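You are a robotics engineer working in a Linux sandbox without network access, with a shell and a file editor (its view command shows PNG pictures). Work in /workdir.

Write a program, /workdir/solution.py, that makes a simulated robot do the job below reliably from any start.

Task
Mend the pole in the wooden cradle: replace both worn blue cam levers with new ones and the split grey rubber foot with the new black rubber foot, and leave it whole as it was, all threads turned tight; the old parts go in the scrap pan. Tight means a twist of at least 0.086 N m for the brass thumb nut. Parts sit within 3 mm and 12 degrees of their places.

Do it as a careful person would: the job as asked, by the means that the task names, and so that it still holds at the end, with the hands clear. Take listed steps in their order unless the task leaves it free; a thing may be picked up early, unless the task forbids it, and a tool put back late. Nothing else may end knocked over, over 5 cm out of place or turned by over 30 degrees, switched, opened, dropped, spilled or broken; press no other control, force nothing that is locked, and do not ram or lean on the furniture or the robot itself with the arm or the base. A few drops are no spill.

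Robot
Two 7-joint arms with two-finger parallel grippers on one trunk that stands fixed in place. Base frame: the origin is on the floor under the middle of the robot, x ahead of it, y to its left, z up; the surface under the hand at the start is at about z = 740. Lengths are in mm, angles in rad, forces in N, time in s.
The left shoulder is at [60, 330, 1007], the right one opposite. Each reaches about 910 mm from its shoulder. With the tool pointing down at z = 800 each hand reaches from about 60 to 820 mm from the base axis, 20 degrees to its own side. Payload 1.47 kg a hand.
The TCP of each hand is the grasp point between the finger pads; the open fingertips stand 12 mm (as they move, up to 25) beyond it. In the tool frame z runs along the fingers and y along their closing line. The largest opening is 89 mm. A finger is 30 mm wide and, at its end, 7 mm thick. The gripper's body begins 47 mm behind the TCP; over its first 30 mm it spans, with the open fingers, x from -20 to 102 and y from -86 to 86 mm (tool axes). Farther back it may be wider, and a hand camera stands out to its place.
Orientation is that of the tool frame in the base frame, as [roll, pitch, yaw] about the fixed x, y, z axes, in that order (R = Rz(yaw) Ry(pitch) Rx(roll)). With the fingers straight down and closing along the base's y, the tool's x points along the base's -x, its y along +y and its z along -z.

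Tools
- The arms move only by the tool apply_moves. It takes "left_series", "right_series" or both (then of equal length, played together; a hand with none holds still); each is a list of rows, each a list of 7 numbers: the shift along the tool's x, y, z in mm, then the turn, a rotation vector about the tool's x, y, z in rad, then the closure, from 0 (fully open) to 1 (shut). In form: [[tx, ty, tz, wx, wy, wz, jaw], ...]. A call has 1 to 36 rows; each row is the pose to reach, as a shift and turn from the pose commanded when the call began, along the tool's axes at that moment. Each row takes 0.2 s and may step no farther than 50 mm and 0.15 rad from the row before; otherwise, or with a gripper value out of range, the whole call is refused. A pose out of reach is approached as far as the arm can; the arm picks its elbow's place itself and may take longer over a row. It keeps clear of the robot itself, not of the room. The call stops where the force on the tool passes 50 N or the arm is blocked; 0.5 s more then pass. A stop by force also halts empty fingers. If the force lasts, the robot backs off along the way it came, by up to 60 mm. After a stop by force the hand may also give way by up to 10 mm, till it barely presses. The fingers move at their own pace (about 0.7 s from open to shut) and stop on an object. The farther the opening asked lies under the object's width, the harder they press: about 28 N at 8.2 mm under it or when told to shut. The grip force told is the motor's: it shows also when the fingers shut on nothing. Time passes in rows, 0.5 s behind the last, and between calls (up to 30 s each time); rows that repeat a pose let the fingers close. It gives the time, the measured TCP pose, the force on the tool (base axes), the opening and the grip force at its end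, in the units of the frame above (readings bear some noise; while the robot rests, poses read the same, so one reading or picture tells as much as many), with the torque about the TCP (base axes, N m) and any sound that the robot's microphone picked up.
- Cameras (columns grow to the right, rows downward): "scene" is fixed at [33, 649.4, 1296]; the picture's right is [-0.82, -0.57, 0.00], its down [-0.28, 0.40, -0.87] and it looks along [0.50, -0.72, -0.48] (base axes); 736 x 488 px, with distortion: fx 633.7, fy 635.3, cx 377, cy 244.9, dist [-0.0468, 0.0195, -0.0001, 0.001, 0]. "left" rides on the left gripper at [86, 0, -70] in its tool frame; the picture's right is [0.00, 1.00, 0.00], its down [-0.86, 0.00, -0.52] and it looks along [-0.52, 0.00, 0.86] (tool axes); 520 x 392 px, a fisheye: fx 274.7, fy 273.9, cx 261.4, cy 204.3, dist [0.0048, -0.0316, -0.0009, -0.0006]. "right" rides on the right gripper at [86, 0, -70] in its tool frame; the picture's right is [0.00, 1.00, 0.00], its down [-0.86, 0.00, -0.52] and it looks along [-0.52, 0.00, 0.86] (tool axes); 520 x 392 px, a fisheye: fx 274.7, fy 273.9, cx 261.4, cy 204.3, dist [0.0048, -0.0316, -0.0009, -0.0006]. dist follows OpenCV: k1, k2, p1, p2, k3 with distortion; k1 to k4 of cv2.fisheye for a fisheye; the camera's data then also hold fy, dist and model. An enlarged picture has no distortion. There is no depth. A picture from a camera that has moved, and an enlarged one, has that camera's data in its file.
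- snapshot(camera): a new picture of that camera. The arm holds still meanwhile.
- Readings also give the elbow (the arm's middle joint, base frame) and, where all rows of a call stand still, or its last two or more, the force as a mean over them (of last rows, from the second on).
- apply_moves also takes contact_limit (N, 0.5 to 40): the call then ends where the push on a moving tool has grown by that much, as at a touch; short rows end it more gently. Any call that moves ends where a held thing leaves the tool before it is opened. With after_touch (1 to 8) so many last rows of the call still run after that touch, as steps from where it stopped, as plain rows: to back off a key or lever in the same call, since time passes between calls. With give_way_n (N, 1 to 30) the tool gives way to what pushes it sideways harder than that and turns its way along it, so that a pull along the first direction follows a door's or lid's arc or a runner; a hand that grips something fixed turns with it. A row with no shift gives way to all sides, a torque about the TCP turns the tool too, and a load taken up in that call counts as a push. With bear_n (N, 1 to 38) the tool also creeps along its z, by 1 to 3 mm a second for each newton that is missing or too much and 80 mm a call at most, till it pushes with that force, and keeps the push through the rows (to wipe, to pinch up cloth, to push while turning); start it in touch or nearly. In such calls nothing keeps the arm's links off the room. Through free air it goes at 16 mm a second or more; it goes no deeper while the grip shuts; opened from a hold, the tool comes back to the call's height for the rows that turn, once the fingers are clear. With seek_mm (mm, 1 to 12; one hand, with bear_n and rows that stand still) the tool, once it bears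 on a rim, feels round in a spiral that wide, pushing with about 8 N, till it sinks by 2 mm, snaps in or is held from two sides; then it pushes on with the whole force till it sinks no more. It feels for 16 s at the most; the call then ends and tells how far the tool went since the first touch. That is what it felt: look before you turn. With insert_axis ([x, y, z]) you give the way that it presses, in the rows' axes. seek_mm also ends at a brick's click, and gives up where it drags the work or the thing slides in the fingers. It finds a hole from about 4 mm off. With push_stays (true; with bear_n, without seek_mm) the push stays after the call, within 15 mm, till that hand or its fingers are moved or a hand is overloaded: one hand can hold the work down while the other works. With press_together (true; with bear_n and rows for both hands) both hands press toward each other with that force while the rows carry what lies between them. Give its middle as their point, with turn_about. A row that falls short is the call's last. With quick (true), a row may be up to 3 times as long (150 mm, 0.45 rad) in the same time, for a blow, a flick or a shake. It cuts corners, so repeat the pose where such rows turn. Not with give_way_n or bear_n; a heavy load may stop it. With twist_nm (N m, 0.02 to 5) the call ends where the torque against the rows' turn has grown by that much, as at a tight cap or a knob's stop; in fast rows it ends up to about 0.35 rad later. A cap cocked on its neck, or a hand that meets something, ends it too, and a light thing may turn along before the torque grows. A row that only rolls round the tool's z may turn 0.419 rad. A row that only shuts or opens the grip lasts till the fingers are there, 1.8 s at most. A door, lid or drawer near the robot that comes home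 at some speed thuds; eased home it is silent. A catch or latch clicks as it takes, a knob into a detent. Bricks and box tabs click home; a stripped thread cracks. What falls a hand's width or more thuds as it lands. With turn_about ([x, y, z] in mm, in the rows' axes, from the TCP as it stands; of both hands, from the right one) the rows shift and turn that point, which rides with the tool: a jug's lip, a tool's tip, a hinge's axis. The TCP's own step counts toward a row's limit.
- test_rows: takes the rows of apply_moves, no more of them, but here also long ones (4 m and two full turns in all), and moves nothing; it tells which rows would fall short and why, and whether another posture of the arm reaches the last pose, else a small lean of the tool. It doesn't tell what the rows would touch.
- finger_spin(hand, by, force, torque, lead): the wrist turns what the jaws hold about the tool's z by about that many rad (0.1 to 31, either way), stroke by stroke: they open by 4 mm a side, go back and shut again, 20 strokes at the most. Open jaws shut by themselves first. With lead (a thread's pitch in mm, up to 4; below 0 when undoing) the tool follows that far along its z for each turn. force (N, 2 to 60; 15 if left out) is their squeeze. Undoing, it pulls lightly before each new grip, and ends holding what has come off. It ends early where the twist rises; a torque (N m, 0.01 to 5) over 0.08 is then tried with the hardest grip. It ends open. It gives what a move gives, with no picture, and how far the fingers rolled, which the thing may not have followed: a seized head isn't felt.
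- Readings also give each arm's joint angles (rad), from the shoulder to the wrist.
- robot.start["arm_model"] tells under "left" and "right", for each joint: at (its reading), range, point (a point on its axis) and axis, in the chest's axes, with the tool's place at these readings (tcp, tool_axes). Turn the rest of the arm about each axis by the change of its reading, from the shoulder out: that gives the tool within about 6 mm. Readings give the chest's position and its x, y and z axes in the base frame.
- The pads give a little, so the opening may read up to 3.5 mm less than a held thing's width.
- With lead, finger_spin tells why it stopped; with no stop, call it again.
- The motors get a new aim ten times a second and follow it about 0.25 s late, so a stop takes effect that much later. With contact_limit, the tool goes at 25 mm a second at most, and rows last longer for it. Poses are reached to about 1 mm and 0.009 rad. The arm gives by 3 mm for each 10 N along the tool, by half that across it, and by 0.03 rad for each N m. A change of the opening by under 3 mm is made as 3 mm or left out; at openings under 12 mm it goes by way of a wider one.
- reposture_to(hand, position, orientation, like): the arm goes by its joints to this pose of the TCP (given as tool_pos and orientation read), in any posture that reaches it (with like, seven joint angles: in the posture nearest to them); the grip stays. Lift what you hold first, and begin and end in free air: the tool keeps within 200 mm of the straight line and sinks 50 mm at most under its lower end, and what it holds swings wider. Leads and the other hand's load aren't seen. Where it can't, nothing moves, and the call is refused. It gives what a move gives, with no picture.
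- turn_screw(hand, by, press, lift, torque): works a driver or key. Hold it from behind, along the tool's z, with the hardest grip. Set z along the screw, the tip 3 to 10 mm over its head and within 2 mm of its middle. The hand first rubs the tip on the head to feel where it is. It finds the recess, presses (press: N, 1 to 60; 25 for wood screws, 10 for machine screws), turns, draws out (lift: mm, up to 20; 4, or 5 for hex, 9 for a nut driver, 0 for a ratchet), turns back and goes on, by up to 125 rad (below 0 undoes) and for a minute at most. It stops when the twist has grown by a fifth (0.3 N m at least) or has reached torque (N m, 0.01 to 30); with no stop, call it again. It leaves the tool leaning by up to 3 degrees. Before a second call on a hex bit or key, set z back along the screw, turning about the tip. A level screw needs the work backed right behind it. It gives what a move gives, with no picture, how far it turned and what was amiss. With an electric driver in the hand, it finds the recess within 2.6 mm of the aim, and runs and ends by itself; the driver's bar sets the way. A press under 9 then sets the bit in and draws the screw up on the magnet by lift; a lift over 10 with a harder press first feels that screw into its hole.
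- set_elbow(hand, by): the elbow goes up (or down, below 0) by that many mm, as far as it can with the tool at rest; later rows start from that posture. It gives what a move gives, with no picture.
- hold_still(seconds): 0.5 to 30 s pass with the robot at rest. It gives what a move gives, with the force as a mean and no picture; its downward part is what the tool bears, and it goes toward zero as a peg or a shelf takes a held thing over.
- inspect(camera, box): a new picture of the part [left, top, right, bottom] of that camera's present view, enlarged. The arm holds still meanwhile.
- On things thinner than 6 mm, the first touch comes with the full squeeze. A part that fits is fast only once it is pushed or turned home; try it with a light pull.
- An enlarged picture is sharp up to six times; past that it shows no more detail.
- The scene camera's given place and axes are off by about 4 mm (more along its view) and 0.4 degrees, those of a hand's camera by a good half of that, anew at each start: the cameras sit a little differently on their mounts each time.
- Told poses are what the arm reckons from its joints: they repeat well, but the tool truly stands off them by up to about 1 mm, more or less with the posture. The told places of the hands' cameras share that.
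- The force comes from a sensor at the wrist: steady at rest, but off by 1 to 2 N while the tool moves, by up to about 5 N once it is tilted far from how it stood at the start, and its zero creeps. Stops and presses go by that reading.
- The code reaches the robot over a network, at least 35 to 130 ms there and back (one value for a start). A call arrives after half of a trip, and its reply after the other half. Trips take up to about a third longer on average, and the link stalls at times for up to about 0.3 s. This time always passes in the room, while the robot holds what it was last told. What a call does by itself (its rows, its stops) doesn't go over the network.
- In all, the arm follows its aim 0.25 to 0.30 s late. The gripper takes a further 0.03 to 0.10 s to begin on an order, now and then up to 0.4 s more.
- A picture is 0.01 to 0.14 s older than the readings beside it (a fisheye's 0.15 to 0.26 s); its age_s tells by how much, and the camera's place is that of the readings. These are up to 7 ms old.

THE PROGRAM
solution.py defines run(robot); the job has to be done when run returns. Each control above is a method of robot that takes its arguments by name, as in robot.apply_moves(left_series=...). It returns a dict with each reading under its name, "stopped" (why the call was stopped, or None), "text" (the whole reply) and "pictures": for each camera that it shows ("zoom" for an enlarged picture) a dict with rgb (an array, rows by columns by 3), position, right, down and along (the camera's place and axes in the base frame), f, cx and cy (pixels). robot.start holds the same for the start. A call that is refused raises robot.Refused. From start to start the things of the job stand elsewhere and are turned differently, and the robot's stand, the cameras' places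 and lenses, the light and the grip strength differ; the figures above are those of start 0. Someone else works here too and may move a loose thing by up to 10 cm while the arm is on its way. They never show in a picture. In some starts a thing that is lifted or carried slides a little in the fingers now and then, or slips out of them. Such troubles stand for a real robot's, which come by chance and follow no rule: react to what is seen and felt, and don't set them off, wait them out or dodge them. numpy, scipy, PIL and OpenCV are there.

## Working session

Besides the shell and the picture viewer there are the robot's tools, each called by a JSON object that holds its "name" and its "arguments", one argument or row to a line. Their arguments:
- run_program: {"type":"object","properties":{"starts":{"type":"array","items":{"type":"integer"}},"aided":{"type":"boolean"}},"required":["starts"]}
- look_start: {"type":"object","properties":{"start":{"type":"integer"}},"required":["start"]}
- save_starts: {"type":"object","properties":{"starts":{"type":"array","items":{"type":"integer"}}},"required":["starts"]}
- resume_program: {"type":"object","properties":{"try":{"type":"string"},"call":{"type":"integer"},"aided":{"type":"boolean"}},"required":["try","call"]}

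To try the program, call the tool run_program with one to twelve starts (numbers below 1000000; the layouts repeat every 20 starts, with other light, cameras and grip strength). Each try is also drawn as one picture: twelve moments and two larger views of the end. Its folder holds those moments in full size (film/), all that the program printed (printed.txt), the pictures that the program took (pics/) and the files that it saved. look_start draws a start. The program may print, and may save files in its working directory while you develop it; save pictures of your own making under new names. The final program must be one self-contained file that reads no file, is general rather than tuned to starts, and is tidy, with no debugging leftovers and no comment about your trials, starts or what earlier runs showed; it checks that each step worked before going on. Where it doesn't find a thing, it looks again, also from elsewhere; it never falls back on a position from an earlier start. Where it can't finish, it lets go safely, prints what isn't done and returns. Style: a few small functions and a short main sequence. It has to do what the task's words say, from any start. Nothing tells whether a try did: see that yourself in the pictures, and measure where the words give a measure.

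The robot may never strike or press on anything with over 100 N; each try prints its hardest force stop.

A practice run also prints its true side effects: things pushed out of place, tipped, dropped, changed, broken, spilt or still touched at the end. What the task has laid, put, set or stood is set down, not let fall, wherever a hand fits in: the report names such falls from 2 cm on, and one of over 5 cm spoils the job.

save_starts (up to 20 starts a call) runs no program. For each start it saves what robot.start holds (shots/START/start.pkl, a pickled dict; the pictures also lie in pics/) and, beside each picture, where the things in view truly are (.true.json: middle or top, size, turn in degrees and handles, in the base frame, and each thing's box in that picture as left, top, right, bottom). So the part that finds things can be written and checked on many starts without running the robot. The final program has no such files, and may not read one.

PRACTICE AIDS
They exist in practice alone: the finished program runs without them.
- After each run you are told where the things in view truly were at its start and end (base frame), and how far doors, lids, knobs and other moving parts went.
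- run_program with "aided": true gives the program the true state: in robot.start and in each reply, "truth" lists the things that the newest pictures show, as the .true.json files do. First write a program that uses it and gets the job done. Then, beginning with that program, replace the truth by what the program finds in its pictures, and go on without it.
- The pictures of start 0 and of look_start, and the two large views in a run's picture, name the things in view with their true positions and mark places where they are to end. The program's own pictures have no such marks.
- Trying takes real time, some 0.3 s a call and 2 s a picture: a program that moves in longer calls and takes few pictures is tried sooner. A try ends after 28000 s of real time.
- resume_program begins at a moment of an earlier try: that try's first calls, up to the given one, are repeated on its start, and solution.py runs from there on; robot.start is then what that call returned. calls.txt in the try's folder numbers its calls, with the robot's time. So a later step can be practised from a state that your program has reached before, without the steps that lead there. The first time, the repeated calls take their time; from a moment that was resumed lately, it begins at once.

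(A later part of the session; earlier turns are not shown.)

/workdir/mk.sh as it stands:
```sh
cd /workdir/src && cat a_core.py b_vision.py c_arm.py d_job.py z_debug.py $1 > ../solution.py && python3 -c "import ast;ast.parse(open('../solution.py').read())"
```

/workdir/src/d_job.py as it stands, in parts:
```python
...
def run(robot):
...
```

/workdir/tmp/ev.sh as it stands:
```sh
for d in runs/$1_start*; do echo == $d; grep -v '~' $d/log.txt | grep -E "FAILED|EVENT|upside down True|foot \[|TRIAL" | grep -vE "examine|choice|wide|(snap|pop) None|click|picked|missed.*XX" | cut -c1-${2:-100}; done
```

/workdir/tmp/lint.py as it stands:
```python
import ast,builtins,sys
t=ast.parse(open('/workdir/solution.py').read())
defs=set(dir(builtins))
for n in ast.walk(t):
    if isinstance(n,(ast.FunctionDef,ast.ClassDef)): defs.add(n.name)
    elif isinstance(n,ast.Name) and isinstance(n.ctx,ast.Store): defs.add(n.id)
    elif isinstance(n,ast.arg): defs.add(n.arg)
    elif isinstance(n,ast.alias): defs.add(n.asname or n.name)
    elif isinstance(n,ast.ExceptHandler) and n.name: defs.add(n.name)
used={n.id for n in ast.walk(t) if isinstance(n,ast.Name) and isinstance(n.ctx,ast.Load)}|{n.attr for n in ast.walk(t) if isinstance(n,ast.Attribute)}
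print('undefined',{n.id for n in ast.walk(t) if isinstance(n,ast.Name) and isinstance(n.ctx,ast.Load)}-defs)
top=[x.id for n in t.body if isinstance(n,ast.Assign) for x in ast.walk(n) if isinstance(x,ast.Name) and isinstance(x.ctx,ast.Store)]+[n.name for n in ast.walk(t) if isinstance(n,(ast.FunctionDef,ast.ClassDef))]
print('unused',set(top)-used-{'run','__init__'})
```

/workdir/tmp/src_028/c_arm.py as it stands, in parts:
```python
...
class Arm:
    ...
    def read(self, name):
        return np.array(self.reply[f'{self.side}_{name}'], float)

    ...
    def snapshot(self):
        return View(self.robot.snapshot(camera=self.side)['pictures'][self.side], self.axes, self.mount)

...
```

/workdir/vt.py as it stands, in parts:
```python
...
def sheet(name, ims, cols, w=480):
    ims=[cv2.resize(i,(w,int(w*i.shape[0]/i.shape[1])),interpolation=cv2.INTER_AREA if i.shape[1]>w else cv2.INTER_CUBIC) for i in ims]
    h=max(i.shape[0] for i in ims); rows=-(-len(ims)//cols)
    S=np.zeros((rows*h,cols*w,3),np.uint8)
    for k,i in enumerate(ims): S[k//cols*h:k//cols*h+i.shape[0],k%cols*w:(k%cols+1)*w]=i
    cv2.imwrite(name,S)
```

{"name": "run_program", "arguments": {
  "starts": [107,110,111,112,113,114]
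}}

```text
start 107: the program ran to its end; ended at 1575 s after 904 calls; force stops 0; side effects: none; picture: runs/029_start107/film.png
truly, at the start (base frame, mm): white cam lever middle [410.0, 378.0, 770.0], turned -90.0 degrees; white cam lever middle [410.0, 278.0, 770.0], turned -90.0 degrees; brass thumb nut middle [486.0, 170.0, 805.0], turned -90.0 degrees; brass thumb nut middle [486.0, 95.0, 805.0], turned -90.0 degrees; black rubber foot middle [408.0, 60.0, 767.0], turned -90.0 degrees; worn blue cam lever middle [488.0, 188.0, 799.0], turned -90.0 degrees; worn blue cam lever middle [488.0, 113.0, 799.0], turned -90.0 degrees; split grey rubber foot middle [508.0, -34.0, 787.0], turned 180.0 degrees; scrap pan middle [344.0, -126.0, 771.0], turned 95.0 degrees; teal hire pole middle [500.0, 285.0, 793.0], turned -90.0 degrees; pole service board middle [458.0, 190.0, 769.0], turned -90.0 degrees; pole leaflet middle [711.0, 237.0, 873.0], turned -99.0 degrees
truly, at the end (base frame, mm): white cam lever middle [488.0, 189.0, 799.0], turned -92.0 degrees; white cam lever middle [488.0, 114.0, 799.0], turned -92.0 degrees; brass thumb nut middle [486.0, 171.0, 805.0], turned -47.0 degrees; brass thumb nut middle [486.0, 96.0, 805.0], turned -46.0 degrees; black rubber foot middle [507.0, -33.0, 787.0], turned 0.0 degrees; worn blue cam lever middle [318.0, -127.0, 759.0], turned 93.0 degrees; worn blue cam lever middle [307.0, -128.0, 756.0], turned 105.0 degrees; split grey rubber foot middle [333.0, -118.0, 765.0], turned -17.0 degrees; scrap pan middle [349.0, -127.0, 773.0], turned 98.0 degrees; teal hire pole middle [500.0, 286.0, 793.0], turned -90.0 degrees; green hiking shorts middle [529.0, -492.0, 773.0], its own corners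 (two of the hem, then the upper outer ends) [[481.0, -482.0, 741.0], [487.0, -599.0, 741.0], [596.0, -614.0, 745.0], [622.0, -465.0, 743.0]], the middle of its top edge [551.0, -569.0, 741.0], 19% lying open; pole service board middle [458.0, 191.0, 769.0], turned -90.0 degrees

start 110: the program ran to its end; ended at 1524 s after 885 calls; force stops 0; side effects: none; picture: runs/029_start110/film.png
truly, at the start (base frame, mm): white cam lever middle [460.0, 328.0, 770.0], turned -90.0 degrees; white cam lever middle [460.0, 228.0, 770.0], turned -90.0 degrees; brass thumb nut middle [536.0, 120.0, 805.0], turned -90.0 degrees; brass thumb nut middle [536.0, 45.0, 805.0], turned -90.0 degrees; black rubber foot middle [458.0, 10.0, 767.0], turned -90.0 degrees; worn blue cam lever middle [538.0, 138.0, 799.0], turned -90.0 degrees; worn blue cam lever middle [538.0, 63.0, 799.0], turned -90.0 degrees; split grey rubber foot middle [558.0, -84.0, 787.0], turned 180.0 degrees; scrap pan middle [409.0, -201.0, 773.0], turned 136.0 degrees; teal hire pole middle [550.0, 235.0, 793.0], turned -90.0 degrees; pole service board middle [508.0, 140.0, 769.0], turned -90.0 degrees
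truly, at the end (base frame, mm): white cam lever middle [538.0, 137.0, 799.0], turned -92.0 degrees; white cam lever middle [539.0, 63.0, 799.0], turned -93.0 degrees; brass thumb nut middle [536.0, 120.0, 805.0], turned -46.0 degrees; brass thumb nut middle [536.0, 45.0, 805.0], turned -122.0 degrees; black rubber foot middle [558.0, -84.0, 787.0], turned -180.0 degrees; worn blue cam lever middle [398.0, -197.0, 768.0], turned 99.0 degrees; worn blue cam lever middle [381.0, -198.0, 768.0], turned 95.0 degrees; split grey rubber foot middle [437.0, -199.0, 769.0], turned 161.0 degrees; scrap pan middle [412.0, -202.0, 773.0], turned 135.0 degrees; teal hire pole middle [551.0, 234.0, 793.0], turned -90.0 degrees; green hiking shorts middle [579.0, -542.0, 773.0], its own corners (two of the hem, then the upper outer ends) [[531.0, -532.0, 741.0], [537.0, -649.0, 741.0], [646.0, -664.0, 745.0], [672.0, -515.0, 743.0]], the middle of its top edge [601.0, -619.0, 741.0], 19% lying open

start 111: the program ran to its end; ended at 1544 s after 920 calls; force stops 0; side effects: none; picture: runs/029_start111/film.png
truly, at the start (base frame, mm): white cam lever middle [360.0, 378.0, 770.0], turned -90.0 degrees; white cam lever middle [360.0, 278.0, 770.0], turned -90.0 degrees; brass thumb nut middle [436.0, 170.0, 805.0], turned -90.0 degrees; brass thumb nut middle [436.0, 95.0, 805.0], turned -90.0 degrees; black rubber foot middle [358.0, 60.0, 767.0], turned -90.0 degrees; worn blue cam lever middle [438.0, 188.0, 799.0], turned -90.0 degrees; worn blue cam lever middle [438.0, 113.0, 799.0], turned -90.0 degrees; split grey rubber foot middle [458.0, -34.0, 787.0], turned 180.0 degrees; scrap pan middle [344.0, -228.0, 773.0], turned -170.0 degrees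; teal hire pole middle [450.0, 285.0, 793.0], turned -90.0 degrees; pole service board middle [408.0, 190.0, 769.0], turned -90.0 degrees; pole leaflet middle [680.0, 170.0, 873.0], turned -76.0 degrees
truly, at the end (base frame, mm): white cam lever middle [438.0, 191.0, 799.0], turned -92.0 degrees; white cam lever middle [438.0, 116.0, 799.0], turned -93.0 degrees; brass thumb nut middle [436.0, 173.0, 805.0], turned -40.0 degrees; brass thumb nut middle [436.0, 98.0, 805.0], turned -109.0 degrees; black rubber foot middle [457.0, -31.0, 787.0], turned -180.0 degrees; worn blue cam lever middle [330.0, -228.0, 768.0], turned 97.0 degrees; worn blue cam lever middle [314.0, -227.0, 768.0], turned 94.0 degrees; split grey rubber foot middle [368.0, -227.0, 769.0], turned 161.0 degrees; scrap pan middle [344.0, -228.0, 773.0], turned -171.0 degrees; teal hire pole middle [450.0, 288.0, 793.0], turned -90.0 degrees; green hiking shorts middle [479.0, -492.0, 773.0], its own corners (two of the hem, then the upper outer ends) [[431.0, -482.0, 741.0], [437.0, -599.0, 741.0], [546.0, -614.0, 745.0], [572.0, -465.0, 743.0]], the middle of its top edge [501.0, -569.0, 741.0], 19% lying open; pole service board middle [408.0, 192.0, 769.0], turned -90.0 degrees

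start 112: the program ran to its end; ended at 1440 s after 874 calls; force stops 0; side effects: none; picture: runs/029_start112/film.png
truly, at the start (base frame, mm): white cam lever middle [510.0, 278.0, 770.0], turned -90.0 degrees; white cam lever middle [510.0, 178.0, 770.0], turned -90.0 degrees; brass thumb nut middle [586.0, 70.0, 805.0], turned -90.0 degrees; brass thumb nut middle [586.0, -5.0, 805.0], turned -90.0 degrees; black rubber foot middle [508.0, -40.0, 767.0], turned -90.0 degrees; worn blue cam lever middle [588.0, 88.0, 799.0], turned -90.0 degrees; worn blue cam lever middle [588.0, 13.0, 799.0], turned -90.0 degrees; split grey rubber foot middle [608.0, -134.0, 787.0], turned 180.0 degrees; scrap pan middle [570.0, -258.0, 773.0], turned -152.0 degrees; pole service board middle [558.0, 90.0, 769.0], turned -90.0 degrees; teal hire pole middle [600.0, 185.0, 793.0], turned -90.0 degrees
truly, at the end (base frame, mm): white cam lever middle [588.0, 88.0, 799.0], turned -92.0 degrees; white cam lever middle [589.0, 13.0, 799.0], turned -93.0 degrees; brass thumb nut middle [586.0, 70.0, 805.0], turned -42.0 degrees; brass thumb nut middle [587.0, -5.0, 805.0], turned -48.0 degrees; black rubber foot middle [608.0, -134.0, 787.0], turned -180.0 degrees; worn blue cam lever middle [556.0, -255.0, 768.0], turned 91.0 degrees; worn blue cam lever middle [537.0, -253.0, 768.0], turned 95.0 degrees; split grey rubber foot middle [593.0, -261.0, 769.0], turned 161.0 degrees; scrap pan middle [570.0, -260.0, 773.0], turned -153.0 degrees; teal hire pole middle [601.0, 185.0, 793.0], turned -90.0 degrees; green hiking shorts middle [629.0, -592.0, 773.0], its own corners (two of the hem, then the upper outer ends) [[582.0, -582.0, 741.0],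 [587.0, -699.0, 741.0], [696.0, -714.0, 745.0], [722.0, -565.0, 743.0]], the middle of its top edge [651.0, -669.0, 741.0], 19% lying open

start 113: the program ran to its end; ended at 1457 s after 869 calls; force stops 0; side effects: none; picture: runs/029_start113/film.png
truly, at the start (base frame, mm): white cam lever middle [410.0, 328.0, 770.0], turned -90.0 degrees; white cam lever middle [410.0, 228.0, 770.0], turned -90.0 degrees; brass thumb nut middle [486.0, 120.0, 805.0], turned -90.0 degrees; brass thumb nut middle [486.0, 45.0, 805.0], turned -90.0 degrees; black rubber foot middle [408.0, 10.0, 767.0], turned -90.0 degrees; worn blue cam lever middle [488.0, 138.0, 799.0], turned -90.0 degrees; worn blue cam lever middle [488.0, 63.0, 799.0], turned -90.0 degrees; split grey rubber foot middle [508.0, -84.0, 787.0], turned 180.0 degrees; scrap pan middle [401.0, -251.0, 773.0], turned -14.0 degrees; teal hire pole middle [500.0, 235.0, 793.0], turned -90.0 degrees; pole service board middle [458.0, 140.0, 769.0], turned -90.0 degrees
truly, at the end (base frame, mm): white cam lever middle [488.0, 140.0, 799.0], turned -92.0 degrees; white cam lever middle [488.0, 65.0, 799.0], turned -93.0 degrees; brass thumb nut middle [486.0, 122.0, 805.0], turned -50.0 degrees; brass thumb nut middle [486.0, 47.0, 805.0], turned -53.0 degrees; black rubber foot middle [508.0, -82.0, 787.0], turned -180.0 degrees; worn blue cam lever middle [385.0, -255.0, 768.0], turned 96.0 degrees; worn blue cam lever middle [367.0, -255.0, 768.0], turned 95.0 degrees; split grey rubber foot middle [422.0, -253.0, 769.0], turned 161.0 degrees; scrap pan middle [399.0, -253.0, 773.0], turned -15.0 degrees; teal hire pole middle [500.0, 237.0, 793.0], turned -90.0 degrees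; green hiking shorts middle [529.0, -542.0, 773.0], its own corners (two of the hem, then the upper outer ends) [[481.0, -532.0, 741.0], [487.0, -649.0, 741.0], [596.0, -664.0, 745.0], [622.0, -515.0, 743.0]], the middle of its top edge [551.0, -619.0, 741.0], 19% lying open; pole service board middle [458.0, 141.0, 769.0], turned -90.0 degrees

start 114: the program ran to its end; ended at 1483 s after 879 calls; force stops 0; side effects: none; picture: runs/029_start114/film.png
truly, at the start (base frame, mm): white cam lever middle [510.0, 228.0, 770.0], turned -90.0 degrees; white cam lever middle [510.0, 128.0, 770.0], turned -90.0 degrees; brass thumb nut middle [586.0, 20.0, 805.0], turned -90.0 degrees; brass thumb nut middle [586.0, -55.0, 805.0], turned -90.0 degrees; black rubber foot middle [508.0, -90.0, 767.0], turned -90.0 degrees; worn blue cam lever middle [588.0, 38.0, 799.0], turned -90.0 degrees; worn blue cam lever middle [588.0, -37.0, 799.0], turned -90.0 degrees; split grey rubber foot middle [608.0, -184.0, 787.0], turned 180.0 degrees; scrap pan middle [456.0, -387.0, 773.0], turned 18.0 degrees; teal hire pole middle [600.0, 135.0, 793.0], turned -90.0 degrees; pole service board middle [558.0, 40.0, 769.0], turned -90.0 degrees
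truly, at the end (base frame, mm): white cam lever middle [588.0, 37.0, 799.0], turned -92.0 degrees; white cam lever middle [589.0, -38.0, 799.0], turned -93.0 degrees; brass thumb nut middle [586.0, 19.0, 805.0], turned -56.0 degrees; brass thumb nut middle [586.0, -56.0, 805.0], turned -50.0 degrees; black rubber foot middle [608.0, -185.0, 787.0], turned 0.0 degrees; worn blue cam lever middle [446.0, -379.0, 768.0], turned 93.0 degrees; worn blue cam lever middle [425.0, -383.0, 768.0], turned 98.0 degrees; split grey rubber foot middle [482.0, -384.0, 769.0], turned 161.0 degrees; scrap pan middle [460.0, -387.0, 773.0], turned 19.0 degrees; green hiking shorts middle [629.0, -642.0, 773.0], its own corners (two of the hem, then the upper outer ends) [[582.0, -632.0, 741.0], [587.0, -749.0, 741.0], [696.0, -764.0, 745.0], [722.0, -615.0, 743.0]], the middle of its top edge [651.0, -719.0, 741.0], 19% lying open
```

```bash
cd /workdir && sh tmp/ev.sh 029 120; python3 - <<'EOF'
exec(open('vt.py').read())
import os
fs=sorted([f for f in os.listdir('runs/028_start107/pics') if f.endswith('png')],key=lambda f:int(f.split('_')[0]))
fs=[f for f in fs if 380<=int(f.split('_')[0])<=665]
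keep=[];last=None;run=[]
for f in fs:
    n=int(f.split('_')[0])
    if 'zoom' in f and last is not None and n-last<=2 and len(run)<3: run.append(f)
    else: run=[f] if 'zoom' in f else ['x']*3; keep.append(f)
    last=n
ims=[]
for i in keep:
    im=cv2.imread(f'runs/028_start107/pics/{i}'); im=cv2.resize(im,(260,260)); cv2.putText(im,i[:-4],(4,18),0,0.6,(0,255,255),1); ims.append(im)
sheet('tmp/s107b.png',ims,6,220); print(len(ims))
EOF
awk '$1>=360 && $1<=480{printf "%s:%.0f:%s ",$1,$2,substr($4,1,1)}' runs/028_start107/calls.txt
```

```text
== runs/029_start107
 719.7 v65 EVENT left [428.7 273.0 866.3] None stopped in row 1 (left hand): the held thing left the tool; the commanded
 719.7 v65 EVENT SLIPPED new lever [-58.2 176.7 55.7]
 764.0 v72 EVENT stays
1550.2 v129 foot [1.0 0.5 1.3] True
== runs/029_start110
1499.3 v122 foot [0.1 1.6 0.5] True
== runs/029_start111
 861.6 v85 EVENT missed nut [-0.2 0.4 -0.2] [0.0] 15.50
 891.2 v92 EVENT missed nut [-0.3 -0.4 15.6] [29.6] 15.50
1520.0 v133 foot [1.1 2.0 1.6] True
== runs/029_start112
1416.1 v119 foot [1.3 0.0 -0.6] True
== runs/029_start113
1433.8 v119 foot [0.5 0.2 1.3] True
== runs/029_start114
1458.4 v119 foot [-0.0 2.2 0.4] True
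28
360:727:i 361:730:a 362:732:a 363:732:i 364:734:a 365:734:i 366:736:a 367:736:i 368:743:a 369:743:s 370:748:a 371:752:a 372:754:a 373:755:a 374:756:a 375:758:a 376:759:a 377:761:a 378:761:i 379:763:a 380:763:i 381:765:a 382:765:i 383:773:a 384:773:s 385:778:a 386:782:a 387:784:a 388:785:a 389:787:a 390:789:a 391:790:a 392:792:a 393:794:a 394:794:i 395:796:a 396:796:i 397:798:a 398:798:i 399:806:a 400:806:s 401:811:a 402:815:a 403:818:a 404:819:a 405:822:a 406:824:a 407:830:a 408:834:a 409:837:a 410:838:a 411:840:a 412:841:a 413:843:a 414:843:i 415:845:a 416:845:i 417:847:a 418:847:i 419:855:a 420:855:s 421:858:a 422:863:a 423:865:a 424:867:a 425:870:a 426:871:a 427:874:a 428:877:a 429:881:a 430:884:a 431:885:a 432:887:a 433:890:a 434:891:a 435:891:i 436:893:a 437:894:i 438:896:a 439:896:i 440:906:a 441:910:a 442:913:a 443:916:a 444:917:a 445:920:a 446:921:a 447:923:a 448:926:a 449:927:a 450:928:i 451:930:a 452:930:i 453:932:a 454:932:i 455:936:a 456:937:a 457:938:i 458:940:a 459:940:i 460:942:a 461:942:i 462:951:a 463:951:s 464:955:a 465:957:a 466:957:i 467:959:a 468:959:i 469:962:a 470:962:i 471:972:a 472:975:a 473:978:a 474:979:a 475:982:a 476:983:a 477:986:a 478:987:a 479:987:i 480:988:a 
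```

View /workdir/tmp/s107b.png

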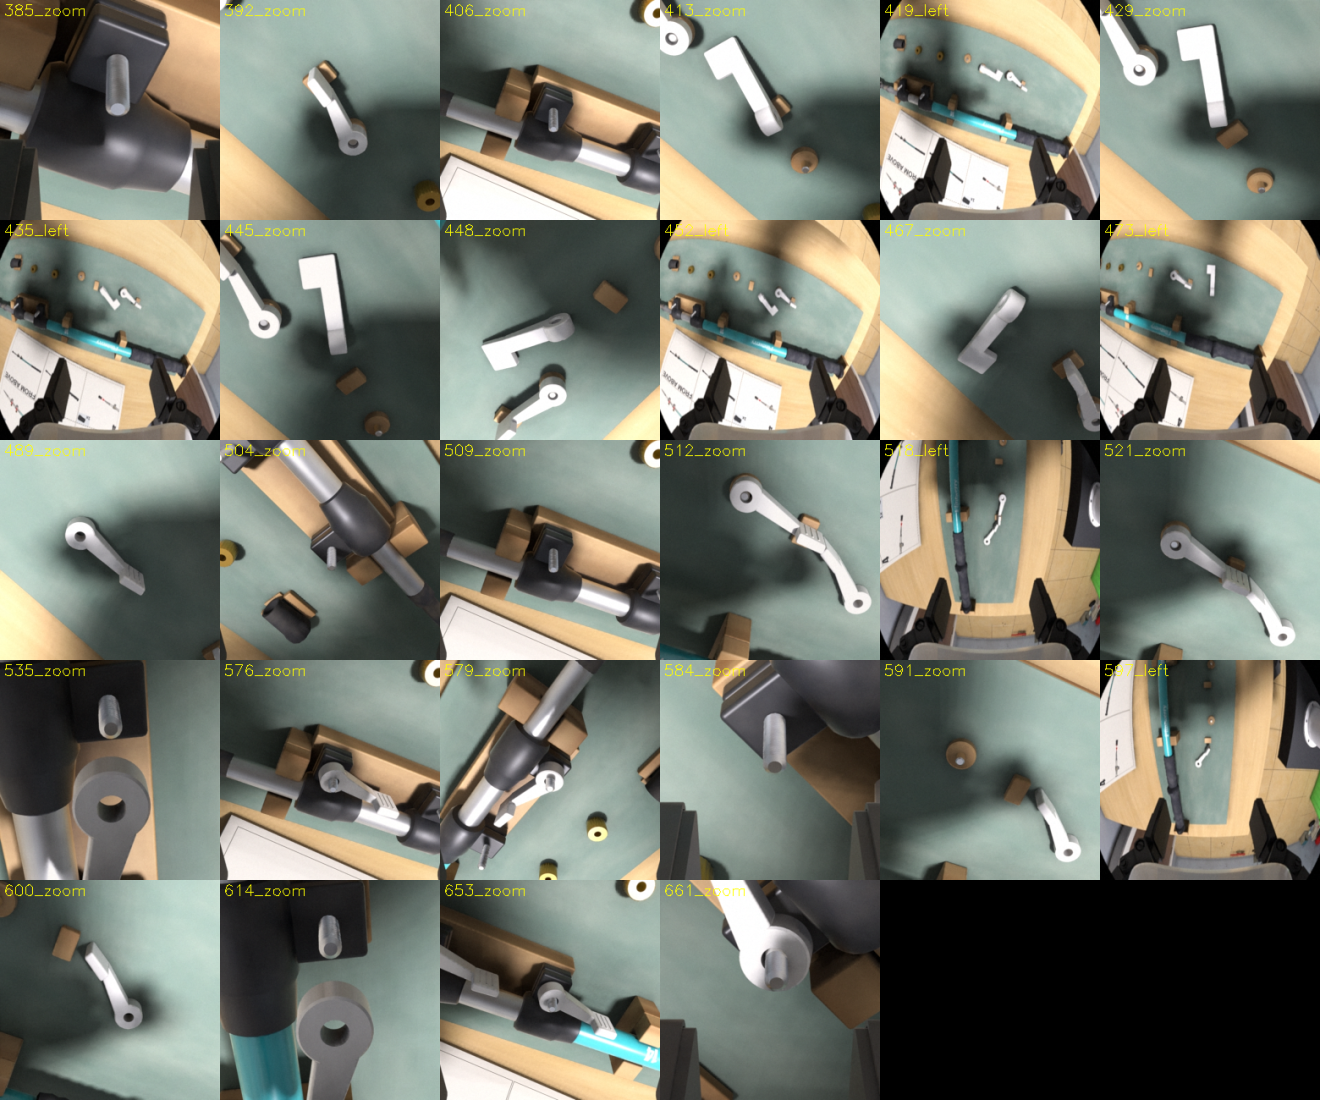

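```bash
cd /workdir && grep -B8 -A22 "strain" runs/029_start110/log.txt | awk '$1>1465' | cut -c1-130 | sed 's/ J .*//' | head -40; cat > src/t_foot.py <<'EOF'


def _show(robot, tag):
    r = robot.snapshot(camera='right')
    print(tag, r['right_tool_pos'] if 'right_tool_pos' in r else '', [t for t in r.get('truth', []) if 'black' in t['name']])
    robot.inspect(camera='right', box=[180, 130, 340, 330])
    robot.inspect(camera='scene', box=[380, 120, 540, 260])

def run(robot):
    print({k: v for k, v in robot.start.items() if k.startswith('right') or k == 'stopped'})
    _show(robot, 'before')
    for k in range(9):
        r = robot.apply_moves(right_series=[[2, 0, 0, 0, 0, 0, 1], [4, 0, 0, 0, 0, 0, 1], [4, 0, 0, 0, 0, 0, 1]])
        print(k, r['right_tool_pos'], r['right_ft_force'], r['right_opening'], r['stopped'], r.get('heard'))
        if k % 3 == 2: _show(robot, k)
EOF
sh mk.sh t_foot.py; python3 tmp/lint.py
```

```text
1467.1   ~l [558.0 253.6 804.0] e [-0.4 -0.6 -0.1] y 1.56 F [0.8 0.7 0.7] op 45.3 9  
1468.6   ~l [557.9 253.4 804.4] e [-0.5 -0.8 0.3] y 1.56 F [0.0 0.4 0.8] op 17.9 2  
1470.1   ~r [458.7 6.0 865.6] e [0.4 -0.2 0.5] y -1.57 F [0.4 0.2 -0.4] op 16.3 4  
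1472.1   ~r [557.7 -126.2 865.1] e [0.4 -0.3 0.0] y -1.57 F [0.3 0.0 -0.3] op 16.3 7  
1475.2   ~r [557.6 -126.2 818.4] e [0.2 -0.2 0.2] y -1.57 F [0.3 0.1 -0.1] op 16.3 12  
1477.6   ~r [557.4 -125.6 806.1] e [-0.1 0.5 -0.1] y -1.57 F [-0.1 0.2 0.1] op 16.3 9  
1481.3   ~r [557.7 -98.1 805.7] e [0.3 -0.2 -0.5] y -1.57 F [0.3 -0.1 0.0] op 22.8 15  
1482.3   ~r [557.4 -94.7 805.7] e [-0.0 0.2 -0.5] y -1.57 F [0.1 0.2 -0.2] op 22.8 2  
1482.3 v122 strain [-0.2 0.1 -0.1] [-1.0 -0.7 -0.2] 3.40 False
1483.4   ~r [557.6 -91.5 805.9] e [0.2 0.4 -0.3] y -1.57 F [0.0 -0.1 -0.1] op 22.8 2  
1483.4 v122 strain [-0.3 -0.2 0.0] [-1.9 0.0 1.3] 6.60 False
1484.5   ~r [556.9 -88.6 805.9] e [-0.5 0.3 -0.3] y -1.57 F [0.5 0.0 0.0] op 22.8 2  
1484.5 v122 strain [0.2 -0.1 0.1] [-0.2 -0.6 -0.2] 9.50 False
1485.5   ~r [557.8 -87.7 805.6] e [0.4 -1.8 -0.6] y -1.57 F [0.3 -2.7 0.1] op 22.8 2  
1485.5 v122 strain [0.0 -2.8 0.2] [-1.0 -0.5 -0.3] 10.40 False
1486.6   ~r [558.0 -87.5 805.3] e [0.5 -4.6 -0.9] y -1.57 F [0.4 -6.1 0.2] op 22.8 2  
1486.6 v122 strain [0.1 -6.2 0.3] [-0.9 -0.1 -0.2] 10.60 False
1487.7   ~r [558.2 -87.4 805.2] e [0.7 -7.5 -1.0] y -1.57 F [-0.5 -9.9 1.5] op 22.8 2  
1488.7   ~l [557.9 253.4 804.3] e [-0.5 3.4 0.2] y 1.56 F [0.4 7.1 0.6] op 17.9 2  
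1488.7 v122 strain [-0.7 -10.2 1.4] [-0.4 6.4 -0.1] 10.80 False
1489.8   ~r [558.1 -87.2 805.2] e [0.8 -10.3 -1.4] y -1.57 F [-0.7 -13.7 2.2] op 22.8 2  
1489.8 v122 strain [-1.0 -13.8 2.3] [-0.4 5.9 -0.3] 10.90 False
1490.8   ~r [558.1 -87.0 805.2] e [1.1 -13.1 -2.1] y -1.57 F [-0.6 -15.7 1.5] op 22.8 2  
1491.9   ~l [557.9 253.4 804.3] e [-0.5 7.7 0.2] y 1.56 F [0.6 11.8 0.6] op 17.9 2  
1491.9 v122 strain [-0.7 -16.1 1.5] [-0.2 11.1 -0.1] 11.10 False
1493.0   ~r [558.6 -86.0 805.6] e [1.8 -15.1 -2.2] y -1.57 F [-1.7 -19.0 1.6] op 22.8 2  snap
1493.0 v122 EVENT right [558.6 -86.0 805.6] snap None False
1493.0 v122 strain [-2.0 -19.1 1.7] [-0.2 11.0 -0.4] 12.10 True
1494.0   ~r [557.9 -86.0 805.4] e [1.6 -10.6 -2.8] y -1.57 F [1.1 -12.7 -1.1] op 22.8 2  
1495.1   ~r [557.4 -86.9 805.5] e [0.8 -7.0 -2.3] y -1.57 F [1.2 -8.9 -0.9] op 22.8 2  
1496.1   ~l [557.6 253.3 804.3] e [-0.1 3.2 -0.0] y 1.56 F [0.4 5.6 0.3] op 17.9 2  
1497.2   ~r [557.4 -86.6 806.4] e [0.3 -3.0 -1.1] y -1.57 F [1.2 -3.9 -0.8] op 22.8 2  
1498.2   ~l [557.6 252.9 804.4] e [-0.1 0.7 0.2] y 1.56 F [1.6 3.1 0.4] op 17.9 2  
1499.3   ~r [557.5 -86.3 806.7] e [0.1 -1.2 -0.6] y -1.57 F [0.9 -2.2 -0.9] op 22.8 2  
1499.3 v122 eased [0.6 -2.3 -0.8] [0.8 2.4 -0.3]
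1499.3 v122 foot [0.1 1.6 0.5] True
1500.5   ~r [557.3 -85.6 807.5] e [-0.1 -0.5 0.2] y -1.57 F [0.1 0.1 -0.3] op 33.1 2  
1501.8   ~r [557.0 -85.4 865.4] e [-0.4 -0.3 0.3] y -1.57 F [0.3 -0.1 -0.1] op 33.1 3  
1503.3   ~l [557.0 251.3 804.0] e [-0.7 -0.9 -0.2] y 1.56 F [0.7 0.6 0.4] op 45.3 2  
1504.7   ~l [557.3 251.6 865.4] e [-0.4 -0.6 0.3] y 1.56 F [0.9 0.6 0.5] op 45.3 4  
undefined set()
unused set()
```

{"name": "resume_program", "arguments": {
  "try": "028_start107",
  "call": 984,
  "aided": true
}}

```text
start 107: the program ran to its end; ended at 1778 s after 21 calls; force stops 1, the hardest at 55 N; side effects: hire pole is still touched; pole foot is still touched; picture: runs/030_start107/film.png
truly, at the start (base frame, mm): white cam lever middle [410.0, 378.0, 770.0], turned -90.0 degrees; white cam lever middle [410.0, 278.0, 770.0], turned -90.0 degrees; brass thumb nut middle [486.0, 170.0, 805.0], turned -90.0 degrees; brass thumb nut middle [486.0, 95.0, 805.0], turned -90.0 degrees; black rubber foot middle [408.0, 60.0, 767.0], turned -90.0 degrees; worn blue cam lever middle [488.0, 188.0, 799.0], turned -90.0 degrees; worn blue cam lever middle [488.0, 113.0, 799.0], turned -90.0 degrees; split grey rubber foot middle [508.0, -34.0, 787.0], turned 180.0 degrees; scrap pan middle [344.0, -126.0, 771.0], turned 95.0 degrees; teal hire pole middle [500.0, 285.0, 793.0], turned -90.0 degrees; pole service board middle [458.0, 190.0, 769.0], turned -90.0 degrees; pole leaflet middle [711.0, 237.0, 873.0], turned -99.0 degrees
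truly, at the end (base frame, mm): white cam lever middle [489.0, 115.0, 799.0], turned -93.0 degrees; white cam lever middle [489.0, 190.0, 799.0], turned -92.0 degrees; brass thumb nut middle [487.0, 172.0, 805.0], turned -54.0 degrees; brass thumb nut middle [487.0, 97.0, 805.0], turned -57.0 degrees; black rubber foot middle [507.0, -49.0, 775.0], turned -76.0 degrees; worn blue cam lever middle [316.0, -127.0, 758.0], turned 86.0 degrees; worn blue cam lever middle [306.0, -128.0, 755.0], turned 100.0 degrees; split grey rubber foot middle [333.0, -118.0, 764.0], turned -20.0 degrees; scrap pan middle [349.0, -127.0, 773.0], turned 98.0 degrees; teal hire pole middle [501.0, 287.0, 793.0], turned -90.0 degrees; pole service board middle [458.0, 191.0, 769.0], turned -90.0 degrees; pole leaflet middle [711.0, 237.0, 873.0], turned -99.0 degrees; green hiking shorts middle [529.0, -492.0, 773.0], its own corners (two of the hem, then the upper outer ends) [[481.0, -482.0, 741.0], [487.0, -599.0, 741.0], [596.0, -614.0, 745.0], [622.0, -465.0, 743.0]], the middle of its top edge [551.0, -569.0, 741.0], 19% lying open
{'stopped': None, 'right_tool_pos': [506.2, -75.1, 806.4], 'right_orientation': [3.14, -0.001, 1.569], 'right_ft_force': [-0.4, -1.0, 0.5], 'right_wrist_torque': [0.13, -0.09, 0.02], 'right_opening': 16.8, 'right_grasp_force': 27.6, 'right_joint angles': [0.602, 0.37, -0.087, 2.059, 0.049, 0.712, -1.084], 'right_elbow': [189.9, -246.3, 1260.9], "right joints allow a turn about the tool's z of": [4.712, -2.618]}
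before  [{'name': 'black rubber foot', 'centre': [507.0, -72.0, 776.0], 'size': [23.0, 23.0, 36.0], 'yaw': -75.0, 'tilt': 0, 'foot_top_z': [758.0, 794.0]}]
0 [506.5, -70.7, 807.0] [-0.5, -1.2, 0.8] 21.6 None None
1 [506.6, -67.1, 807.2] [-0.1, -0.9, 0.3] 22.1 None None
2 [506.3, -63.2, 807.1] [-0.3, -0.8, 0.5] 22.1 None None
2  [{'name': 'black rubber foot', 'centre': [507.0, -60.0, 776.0], 'size': [23.0, 23.0, 36.0], 'yaw': -75.0, 'tilt': 0, 'foot_top_z': [758.0, 794.0]}]
3 [506.4, -59.3, 807.0] [-0.3, -0.9, 0.7] 22.1 None None
4 [506.2, -55.2, 806.9] [-0.1, -1.0, 0.5] 22.1 None None
5 [506.5, -52.6, 806.5] [-0.9, -3.5, 1.5] 22.1 None None
5  [{'name': 'black rubber foot', 'centre': [507.0, -49.0, 776.0], 'size': [23.0, 23.0, 36.0], 'yaw': -75.0, 'tilt': 0, 'foot_top_z': [758.0, 794.0]}]
6 [506.6, -52.5, 806.3] [-2.0, -8.7, 3.4] 22.1 None None
7 [506.8, -52.4, 806.2] [-5.1, -16.3, 6.3] 22.1 None None
8 [507.1, -52.3, 806.0] [-6.5, -21.4, 7.9] 22.1 None None
8  [{'name': 'black rubber foot', 'centre': [507.0, -49.0, 775.0], 'size': [23.0, 23.0, 36.0], 'yaw': -76.0, 'tilt': 1, 'foot_top_z': [757.0, 794.0]}]
```

```bash
cd /workdir; grep -H "EVENT" runs/02[0-9]*/log.txt | grep -iE "force|blocked" | cut -c1-260 | head; echo; grep -E "^ *(7[3-9][0-9])\." runs/029_start107/log.txt | sed 's/ J .*//' | grep -vE " (ring|spot|hole|examine) " | cut -c1-150 | head -48; ls runs/030_start107/pics
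```

```text
 731.7   ~l [428.8 273.5 865.3] e [0.1 0.5 -0.3] y 4.00 F [-0.1 0.1 0.0] op 88.8 8  
 732.9   ~l [428.8 273.2 865.3] e [0.1 0.1 -0.2] y 4.00 F [-0.1 0.2 -0.1] op 88.8 3  
 735.1   ~l [428.6 273.2 865.5] e [-0.1 0.1 -0.0] y 2.20 F [0.0 0.2 -0.1] op 88.8 7  
 737.3   ~l [428.4 273.1 865.2] e [-0.3 -0.0 -0.3] y 0.40 F [0.0 0.0 -0.2] op 88.8 7  
 737.3 v71 seen new lever 0.45 rest 3 [-70.8 194.2 -40.6] yaw -1.83
 745.0   ~l [432.1 295.4 944.6] e [-0.0 0.3 0.0] y 0.30 F [-0.1 0.0 -0.2] op 88.8 5  
 745.0 v72 choice 0 [0.0 0.0 0.0 0.0 0.0 0.0 0.0 0.0 0.0] False False False
 750.0   ~l [407.2 292.8 865.9] e [-0.3 -0.1 0.3] y 2.88 F [0.0 0.0 -0.3] op 70.8 21  
 754.3   ~l [407.1 292.9 794.9] e [-0.3 0.1 0.5] y 2.88 F [-0.1 0.1 -0.1] op 70.8 17  
 756.8   ~l [407.4 292.9 782.6] e [0.1 0.0 0.2] y 2.88 F [-0.1 0.2 -0.2] op 70.8 9  
 762.6   ~l [406.8 287.9 783.0] e [-0.5 -5.0 0.6] y 2.88 F [-2.3 -8.6 3.6] op 56.4 2  
 762.6 v72 picked new lever [-0.7 -5.0 0.6] [56.4] 52
 764.0   ~l [406.6 288.0 783.2] e [-0.7 -4.9 -13.2] y 2.88 F [-0.1 0.3 -0.8] op 56.4 10 stopped in row 4 (left hand): the force on the tool changed by
 764.0 v72 EVENT stays
 764.8   ~l [406.6 288.0 783.2] e [-0.7 -4.9 0.8] y 2.88 F [-1.9 0.7 3.3] op 56.4 1  
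 766.1   ~l [406.5 288.0 782.3] e [-0.8 -4.9 -0.1] y 2.88 F [-0.1 0.1 -0.3] op 69.6 2  
 767.8   ~l [407.0 288.5 865.5] e [-0.3 -4.4 -0.1] y 2.88 F [-0.1 0.3 -0.4] op 69.6 5  
 769.0   ~l [415.7 285.3 865.7] e [-0.5 -5.2 0.1] y 2.88 F [-0.2 0.1 -0.2] op 88.8 3  
 770.7   ~l [415.6 285.7 865.5] e [-0.5 -3.5 -0.1] y 4.00 F [-0.1 0.1 -0.3] op 88.8 5  
 772.9   ~l [415.0 285.7 865.2] e [-1.1 -3.5 -0.4] y 2.20 F [-0.2 0.1 -0.3] op 88.8 7  
 775.1   ~l [415.7 285.7 865.4] e [-0.4 -3.5 -0.2] y 0.40 F [0.0 0.4 -0.2] op 88.8 7  
 775.1 v75 upside down False
 775.1 v75 seen new lever 0.81 rest 0 [-75.4 191.5 -45.3] yaw 0.00
 775.1 v75 choice 0 [0.0 0.0 0.0 0.0 0.0 0.0 0.0 0.0 0.0] True True True
 784.0   ~l [415.3 303.6 865.1] e [-0.6 -3.2 -0.5] y 1.57 F [-0.1 0.1 -0.3] op 18.5 11  
 787.5   ~l [415.0 303.1 808.2] e [-0.8 -2.9 -0.4] y 1.57 F [-0.1 0.2 -0.2] op 18.5 14  
 789.7   ~l [415.5 303.0 796.2] e [-0.1 -2.3 -0.4] y 1.57 F [0.0 0.3 -0.2] op 18.5 8  
 791.2   ~l [415.5 303.2 796.2] e [-0.1 -2.1 -0.4] y 1.57 F [0.2 0.5 -0.2] op 5.5 2  
 791.2 v75 picked new lever [-0.4 -3.6 -0.4] [5.5] 5.50
 793.9   ~l [415.4 303.1 810.5] e [-0.2 -2.2 -0.1] y 1.57 F [0.0 0.2 -0.4] op 5.5 10  
 795.1   ~l [415.0 303.4 866.2] e [-0.6 -1.9 0.6] y 1.57 F [-0.1 0.2 -0.4] op 5.5 3  
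 797.4   ~l [492.9 137.1 866.0] e [-1.3 -2.7 0.4] y 1.46 F [-0.1 0.3 -0.2] op 5.5 8  
 798.7   ~l [493.0 137.7 854.4] e [-1.2 -2.1 0.1] y 1.46 F [-0.2 0.1 -0.1] op 5.5 3  
 798.7 v76 in hand [33.3 3.8 26.5] [0.2 1.2 0.1] [-0.0 0.4 -0.0]
 799.9   ~l [493.4 128.2 852.2] e [-0.8 -1.7 -0.1] y 1.46 F [-0.3 0.2 -0.2] op 5.5 2  
1053_right.json
1053_right.png
1054_zoom.json
1054_zoom.png
1055_zoom.json
1055_zoom.png
1059_right.json
1059_right.png
1060_zoom.json
1060_zoom.png
1061_zoom.json
1061_zoom.png
1065_right.json
1065_right.png
1066_zoom.json
1066_zoom.png
1067_zoom.json
1067_zoom.png
1071_right.json
1071_right.png
1072_zoom.json
1072_zoom.png
1073_zoom.json
1073_zoom.png
```

```bash
cd /workdir && awk '{d=$2-p; p=$2} $1>=338 && $1<=480 {printf "%s:%s%.1f ",$1,substr($4,1,1),d}' runs/028_start107/calls.txt; echo; echo; awk '{d=$2-p; p=$2} $1>=972 && $1<=986 {printf "%s:%s%.1f ",$1,substr($4,1,1),d}' runs/028_start107/calls.txt; echo; grep -E "^ *14(4[5-9]|5[0-9]|6[0-9])\." runs/029_start110/log.txt | sed 's/ J .*//' | grep -vE " (ring|spot|hole|examine) " | cut -c1-130; python3 - <<'EOF'
exec(open('vt.py').read())
ims=[cv2.imread(f'runs/030_start107/pics/{i}.png') for i in ('1053_right','1054_zoom','1055_zoom')]
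sheet('tmp/s107c.png',ims,3,400)
EOF
```

```text
338:i0.1 339:a2.0 340:i0.2 341:a2.3 342:a1.3 343:i0.1 344:a2.0 345:i0.1 346:a2.1 347:i0.1 348:a7.9 349:a3.5 350:a2.5 351:a1.5 352:a2.6 353:a1.6 354:a2.5 355:a1.6 356:i0.1 357:a2.1 358:i0.1 359:a2.1 360:i0.1 361:a3.5 362:a1.3 363:i0.1 364:a2.1 365:i0.1 366:a2.1 367:i0.1 368:a6.7 369:s0.1 370:a4.9 371:a4.3 372:a1.5 373:a0.9 374:a1.4 375:a1.5 376:a1.3 377:a1.7 378:i0.1 379:a2.1 380:i0.1 381:a2.1 382:i0.1 383:a8.0 384:s0.1 385:a4.5 386:a4.5 387:a2.3 388:a0.9 389:a1.8 390:a1.6 391:a1.6 392:a1.3 393:a1.8 394:i0.2 395:a2.1 396:i0.1 397:a2.1 398:i0.0 399:a8.2 400:s0.1 401:a4.5 402:a4.5 403:a2.2 404:a1.5 405:a2.7 406:a2.3 407:a5.5 408:a4.2 409:a3.1 410:a1.3 411:a1.6 412:a1.3 413:a1.7 414:i0.1 415:a2.1 416:i0.1 417:a2.1 418:i0.1 419:a7.6 420:s0.1 421:a3.3 422:a4.5 423:a2.6 424:a1.6 425:a2.7 426:a1.4 427:a3.1 428:a2.7 429:a4.3 430:a2.7 431:a1.2 432:a1.7 433:a2.9 434:a1.6 435:i0.1 436:a2.1 437:i0.1 438:a2.1 439:i0.2 440:a10.3 441:a3.6 442:a3.7 443:a2.5 444:a1.2 445:a2.7 446:a1.5 447:a2.0 448:a2.8 449:a1.3 450:i0.1 451:a2.1 452:i0.1 453:a2.1 454:i0.2 455:a4.1 456:a1.3 457:i0.1 458:a2.1 459:i0.1 460:a2.1 461:i0.1 462:a8.8 463:s0.1 464:a4.6 465:a1.7 466:i0.1 467:a2.1 468:i0.1 469:a2.1 470:i0.1 471:a10.2 472:a3.5 473:a2.4 474:a1.3 475:a2.7 476:a1.3 477:a2.6 478:a1.3 479:i0.1 480:a1.1 

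972:a6.3 973:a4.0 974:a2.5 975:a1.3 976:a2.7 977:a2.8 978:a3.1 979:a2.5 980:a1.4 981:a1.5 982:a2.1 983:a3.1 984:a2.3 985:a3.5 986:a2.8 
1448.2   ~r [458.7 6.1 864.8] e [0.4 -0.2 -0.3] y -1.57 F [0.4 0.1 -0.1] op 34.0 20  
1452.2   ~r [458.1 6.2 796.5] e [-0.3 -0.0 -0.5] y -1.57 F [0.2 0.3 -0.1] op 34.0 17  
1454.5   ~r [458.5 6.4 785.3] e [0.2 0.2 0.3] y -1.57 F [0.3 0.1 -0.1] op 34.0 8  
1455.7   ~r [458.4 6.4 785.5] e [0.1 0.2 0.5] y -1.57 F [0.1 0.4 0.6] op 16.8 2  
1455.7 v122 picked new foot [0.1 0.1 0.5] [16.8] 19
1458.4   ~r [458.2 6.0 798.9] e [-0.1 -0.2 -0.1] y -1.57 F [0.3 0.1 0.0] op 16.3 10  
1461.6   ~l [557.6 253.3 864.9] e [-1.4 -1.7 -0.2] y 1.56 F [1.0 0.6 0.2] op 45.3 13  
1464.7   ~l [557.7 252.8 816.5] e [-0.9 -1.8 0.4] y 1.56 F [1.0 0.5 0.2] op 45.3 12  
1467.1   ~l [558.0 253.6 804.0] e [-0.4 -0.6 -0.1] y 1.56 F [0.8 0.7 0.7] op 45.3 9  
1468.6   ~l [557.9 253.4 804.4] e [-0.5 -0.8 0.3] y 1.56 F [0.0 0.4 0.8] op 17.9 2  
```

View /workdir/tmp/s107c.png

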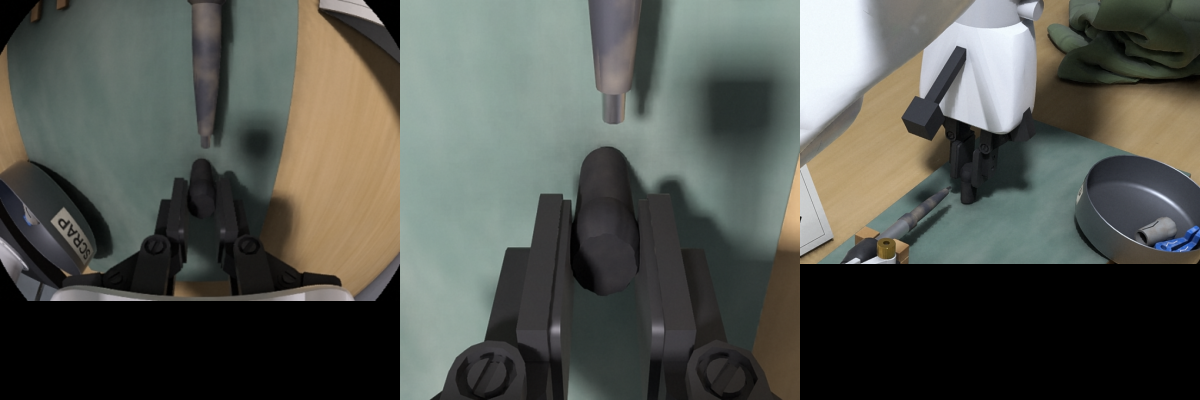

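```bash
cd /workdir && cat > src/t_peek.py <<'EOF'


def run(robot):
    print(robot.start['text'][:900])
    r = robot.snapshot(camera='left')
    print([t for t in r.get('truth', []) if 'white' in t['name']])
    robot.inspect(camera='left', box=[130, 110, 390, 370])
EOF
sh mk.sh t_peek.py
```

```text
(no output)
```

{"name": "resume_program", "arguments": {
  "try": "028_start107",
  "call": 389,
  "aided": true
}}

```text
start 107: the program ran to its end; ended at 787 s after 2 calls; force stops 1, the hardest at 55 N; side effects: cam lever is still touched; picture: runs/031_start107/film.png
truly, at the start (base frame, mm): white cam lever middle [410.0, 378.0, 770.0], turned -90.0 degrees; white cam lever middle [410.0, 278.0, 770.0], turned -90.0 degrees; brass thumb nut middle [486.0, 170.0, 805.0], turned -90.0 degrees; brass thumb nut middle [486.0, 95.0, 805.0], turned -90.0 degrees; black rubber foot middle [408.0, 60.0, 767.0], turned -90.0 degrees; worn blue cam lever middle [488.0, 188.0, 799.0], turned -90.0 degrees; worn blue cam lever middle [488.0, 113.0, 799.0], turned -90.0 degrees; split grey rubber foot middle [508.0, -34.0, 787.0], turned 180.0 degrees; scrap pan middle [344.0, -126.0, 771.0], turned 95.0 degrees; teal hire pole middle [500.0, 285.0, 793.0], turned -90.0 degrees; pole service board middle [458.0, 190.0, 769.0], turned -90.0 degrees; pole leaflet middle [711.0, 237.0, 873.0], turned -99.0 degrees
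truly, at the end (base frame, mm): white cam lever middle [410.0, 378.0, 770.0], turned -90.0 degrees; white cam lever middle [434.0, 343.0, 759.0], turned -122.0 degrees; brass thumb nut middle [416.0, 196.0, 761.0], turned -19.0 degrees; brass thumb nut middle [416.0, 131.0, 761.0], turned -19.0 degrees; black rubber foot middle [408.0, 60.0, 767.0], turned -91.0 degrees; worn blue cam lever middle [341.0, -125.0, 765.0], turned 98.0 degrees; worn blue cam lever middle [316.0, -126.0, 759.0], turned 97.0 degrees; split grey rubber foot middle [507.0, -33.0, 787.0], turned 177.0 degrees; scrap pan middle [343.0, -125.0, 771.0], turned 96.0 degrees; teal hire pole middle [500.0, 286.0, 793.0], turned -90.0 degrees; pole service board middle [458.0, 190.0, 769.0], turned -90.0 degrees; pole leaflet middle [711.0, 237.0, 873.0], turned -99.0 degrees; green hiking shorts middle [529.0, -492.0, 773.0], its own corners (two of the hem, then the upper outer ends) [[481.0, -482.0, 741.0], [487.0, -599.0, 741.0], [596.0, -614.0, 745.0], [622.0, -465.0, 743.0]], the middle of its top edge [551.0, -569.0, 741.0], 19% lying open
t: 787.2
left_tool_pos: [423.2, 331.4, 790.0]
left_orientation: [3.138, -0.002, -0.564]
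left_ft_force: [1.2, -0.5, 0.9]
left_mean force: [-4.52, -1.15, 8.67]
left_wrist_torque: [0.03, 0.11, -0.01]
left_opening: 27.1
left_grasp_force: 3.5
left_joint angles: [1.682, -0.061, -1.705, 2.632, -0.115, 0.504, -0.487]
left_elbow: [113.9, 349.0, 1299.0]
right_tool_pos: [299.7, -450.6, 1007.4]
right_orientation: [3.142, 0.002, 1.568]
right_ft_force: [-0.3, -1.2, 1.2]
right_mean force: [-0.23, -1.09, 0.89]
right_wrist_torque: [0.18, -0.04, 0.03]
right_opening: 18.7
right_grasp_force: 0.1
right_joint angles: [0.257, -0.88, -0.517, 2.525, -0.396, 1.436, -1.604]
right_elbow: [-123.9, -405.1, 1229.1]
left joints allow a turn about the tool's z of: [3.316, -4.538]
chest position: [-0.3, -0.3, 1007.0]
chest axes: [[1.0, 0.0, 0.0002], [0.0, 1.0, 0.0002], [-0.0002, -0.0002, 1.0]]
stops so far: 1, the hardes
[{'name': 'white cam lever', 'centre': [410.0, 378.0, 770.0], 'size': [52.0, 20.0, 18.0], 'yaw': -90.0, 'tilt': 0, 'foot_top_z': [761.0, 779.0]}, {'name': 'white cam lever', 'centre': [433.0, 341.0, 759.0], 'size': [52.0, 20.0, 18.0], 'yaw': -123.0, 'tilt': 90, 'foot_top_z': [741.0, 776.0]}]
```

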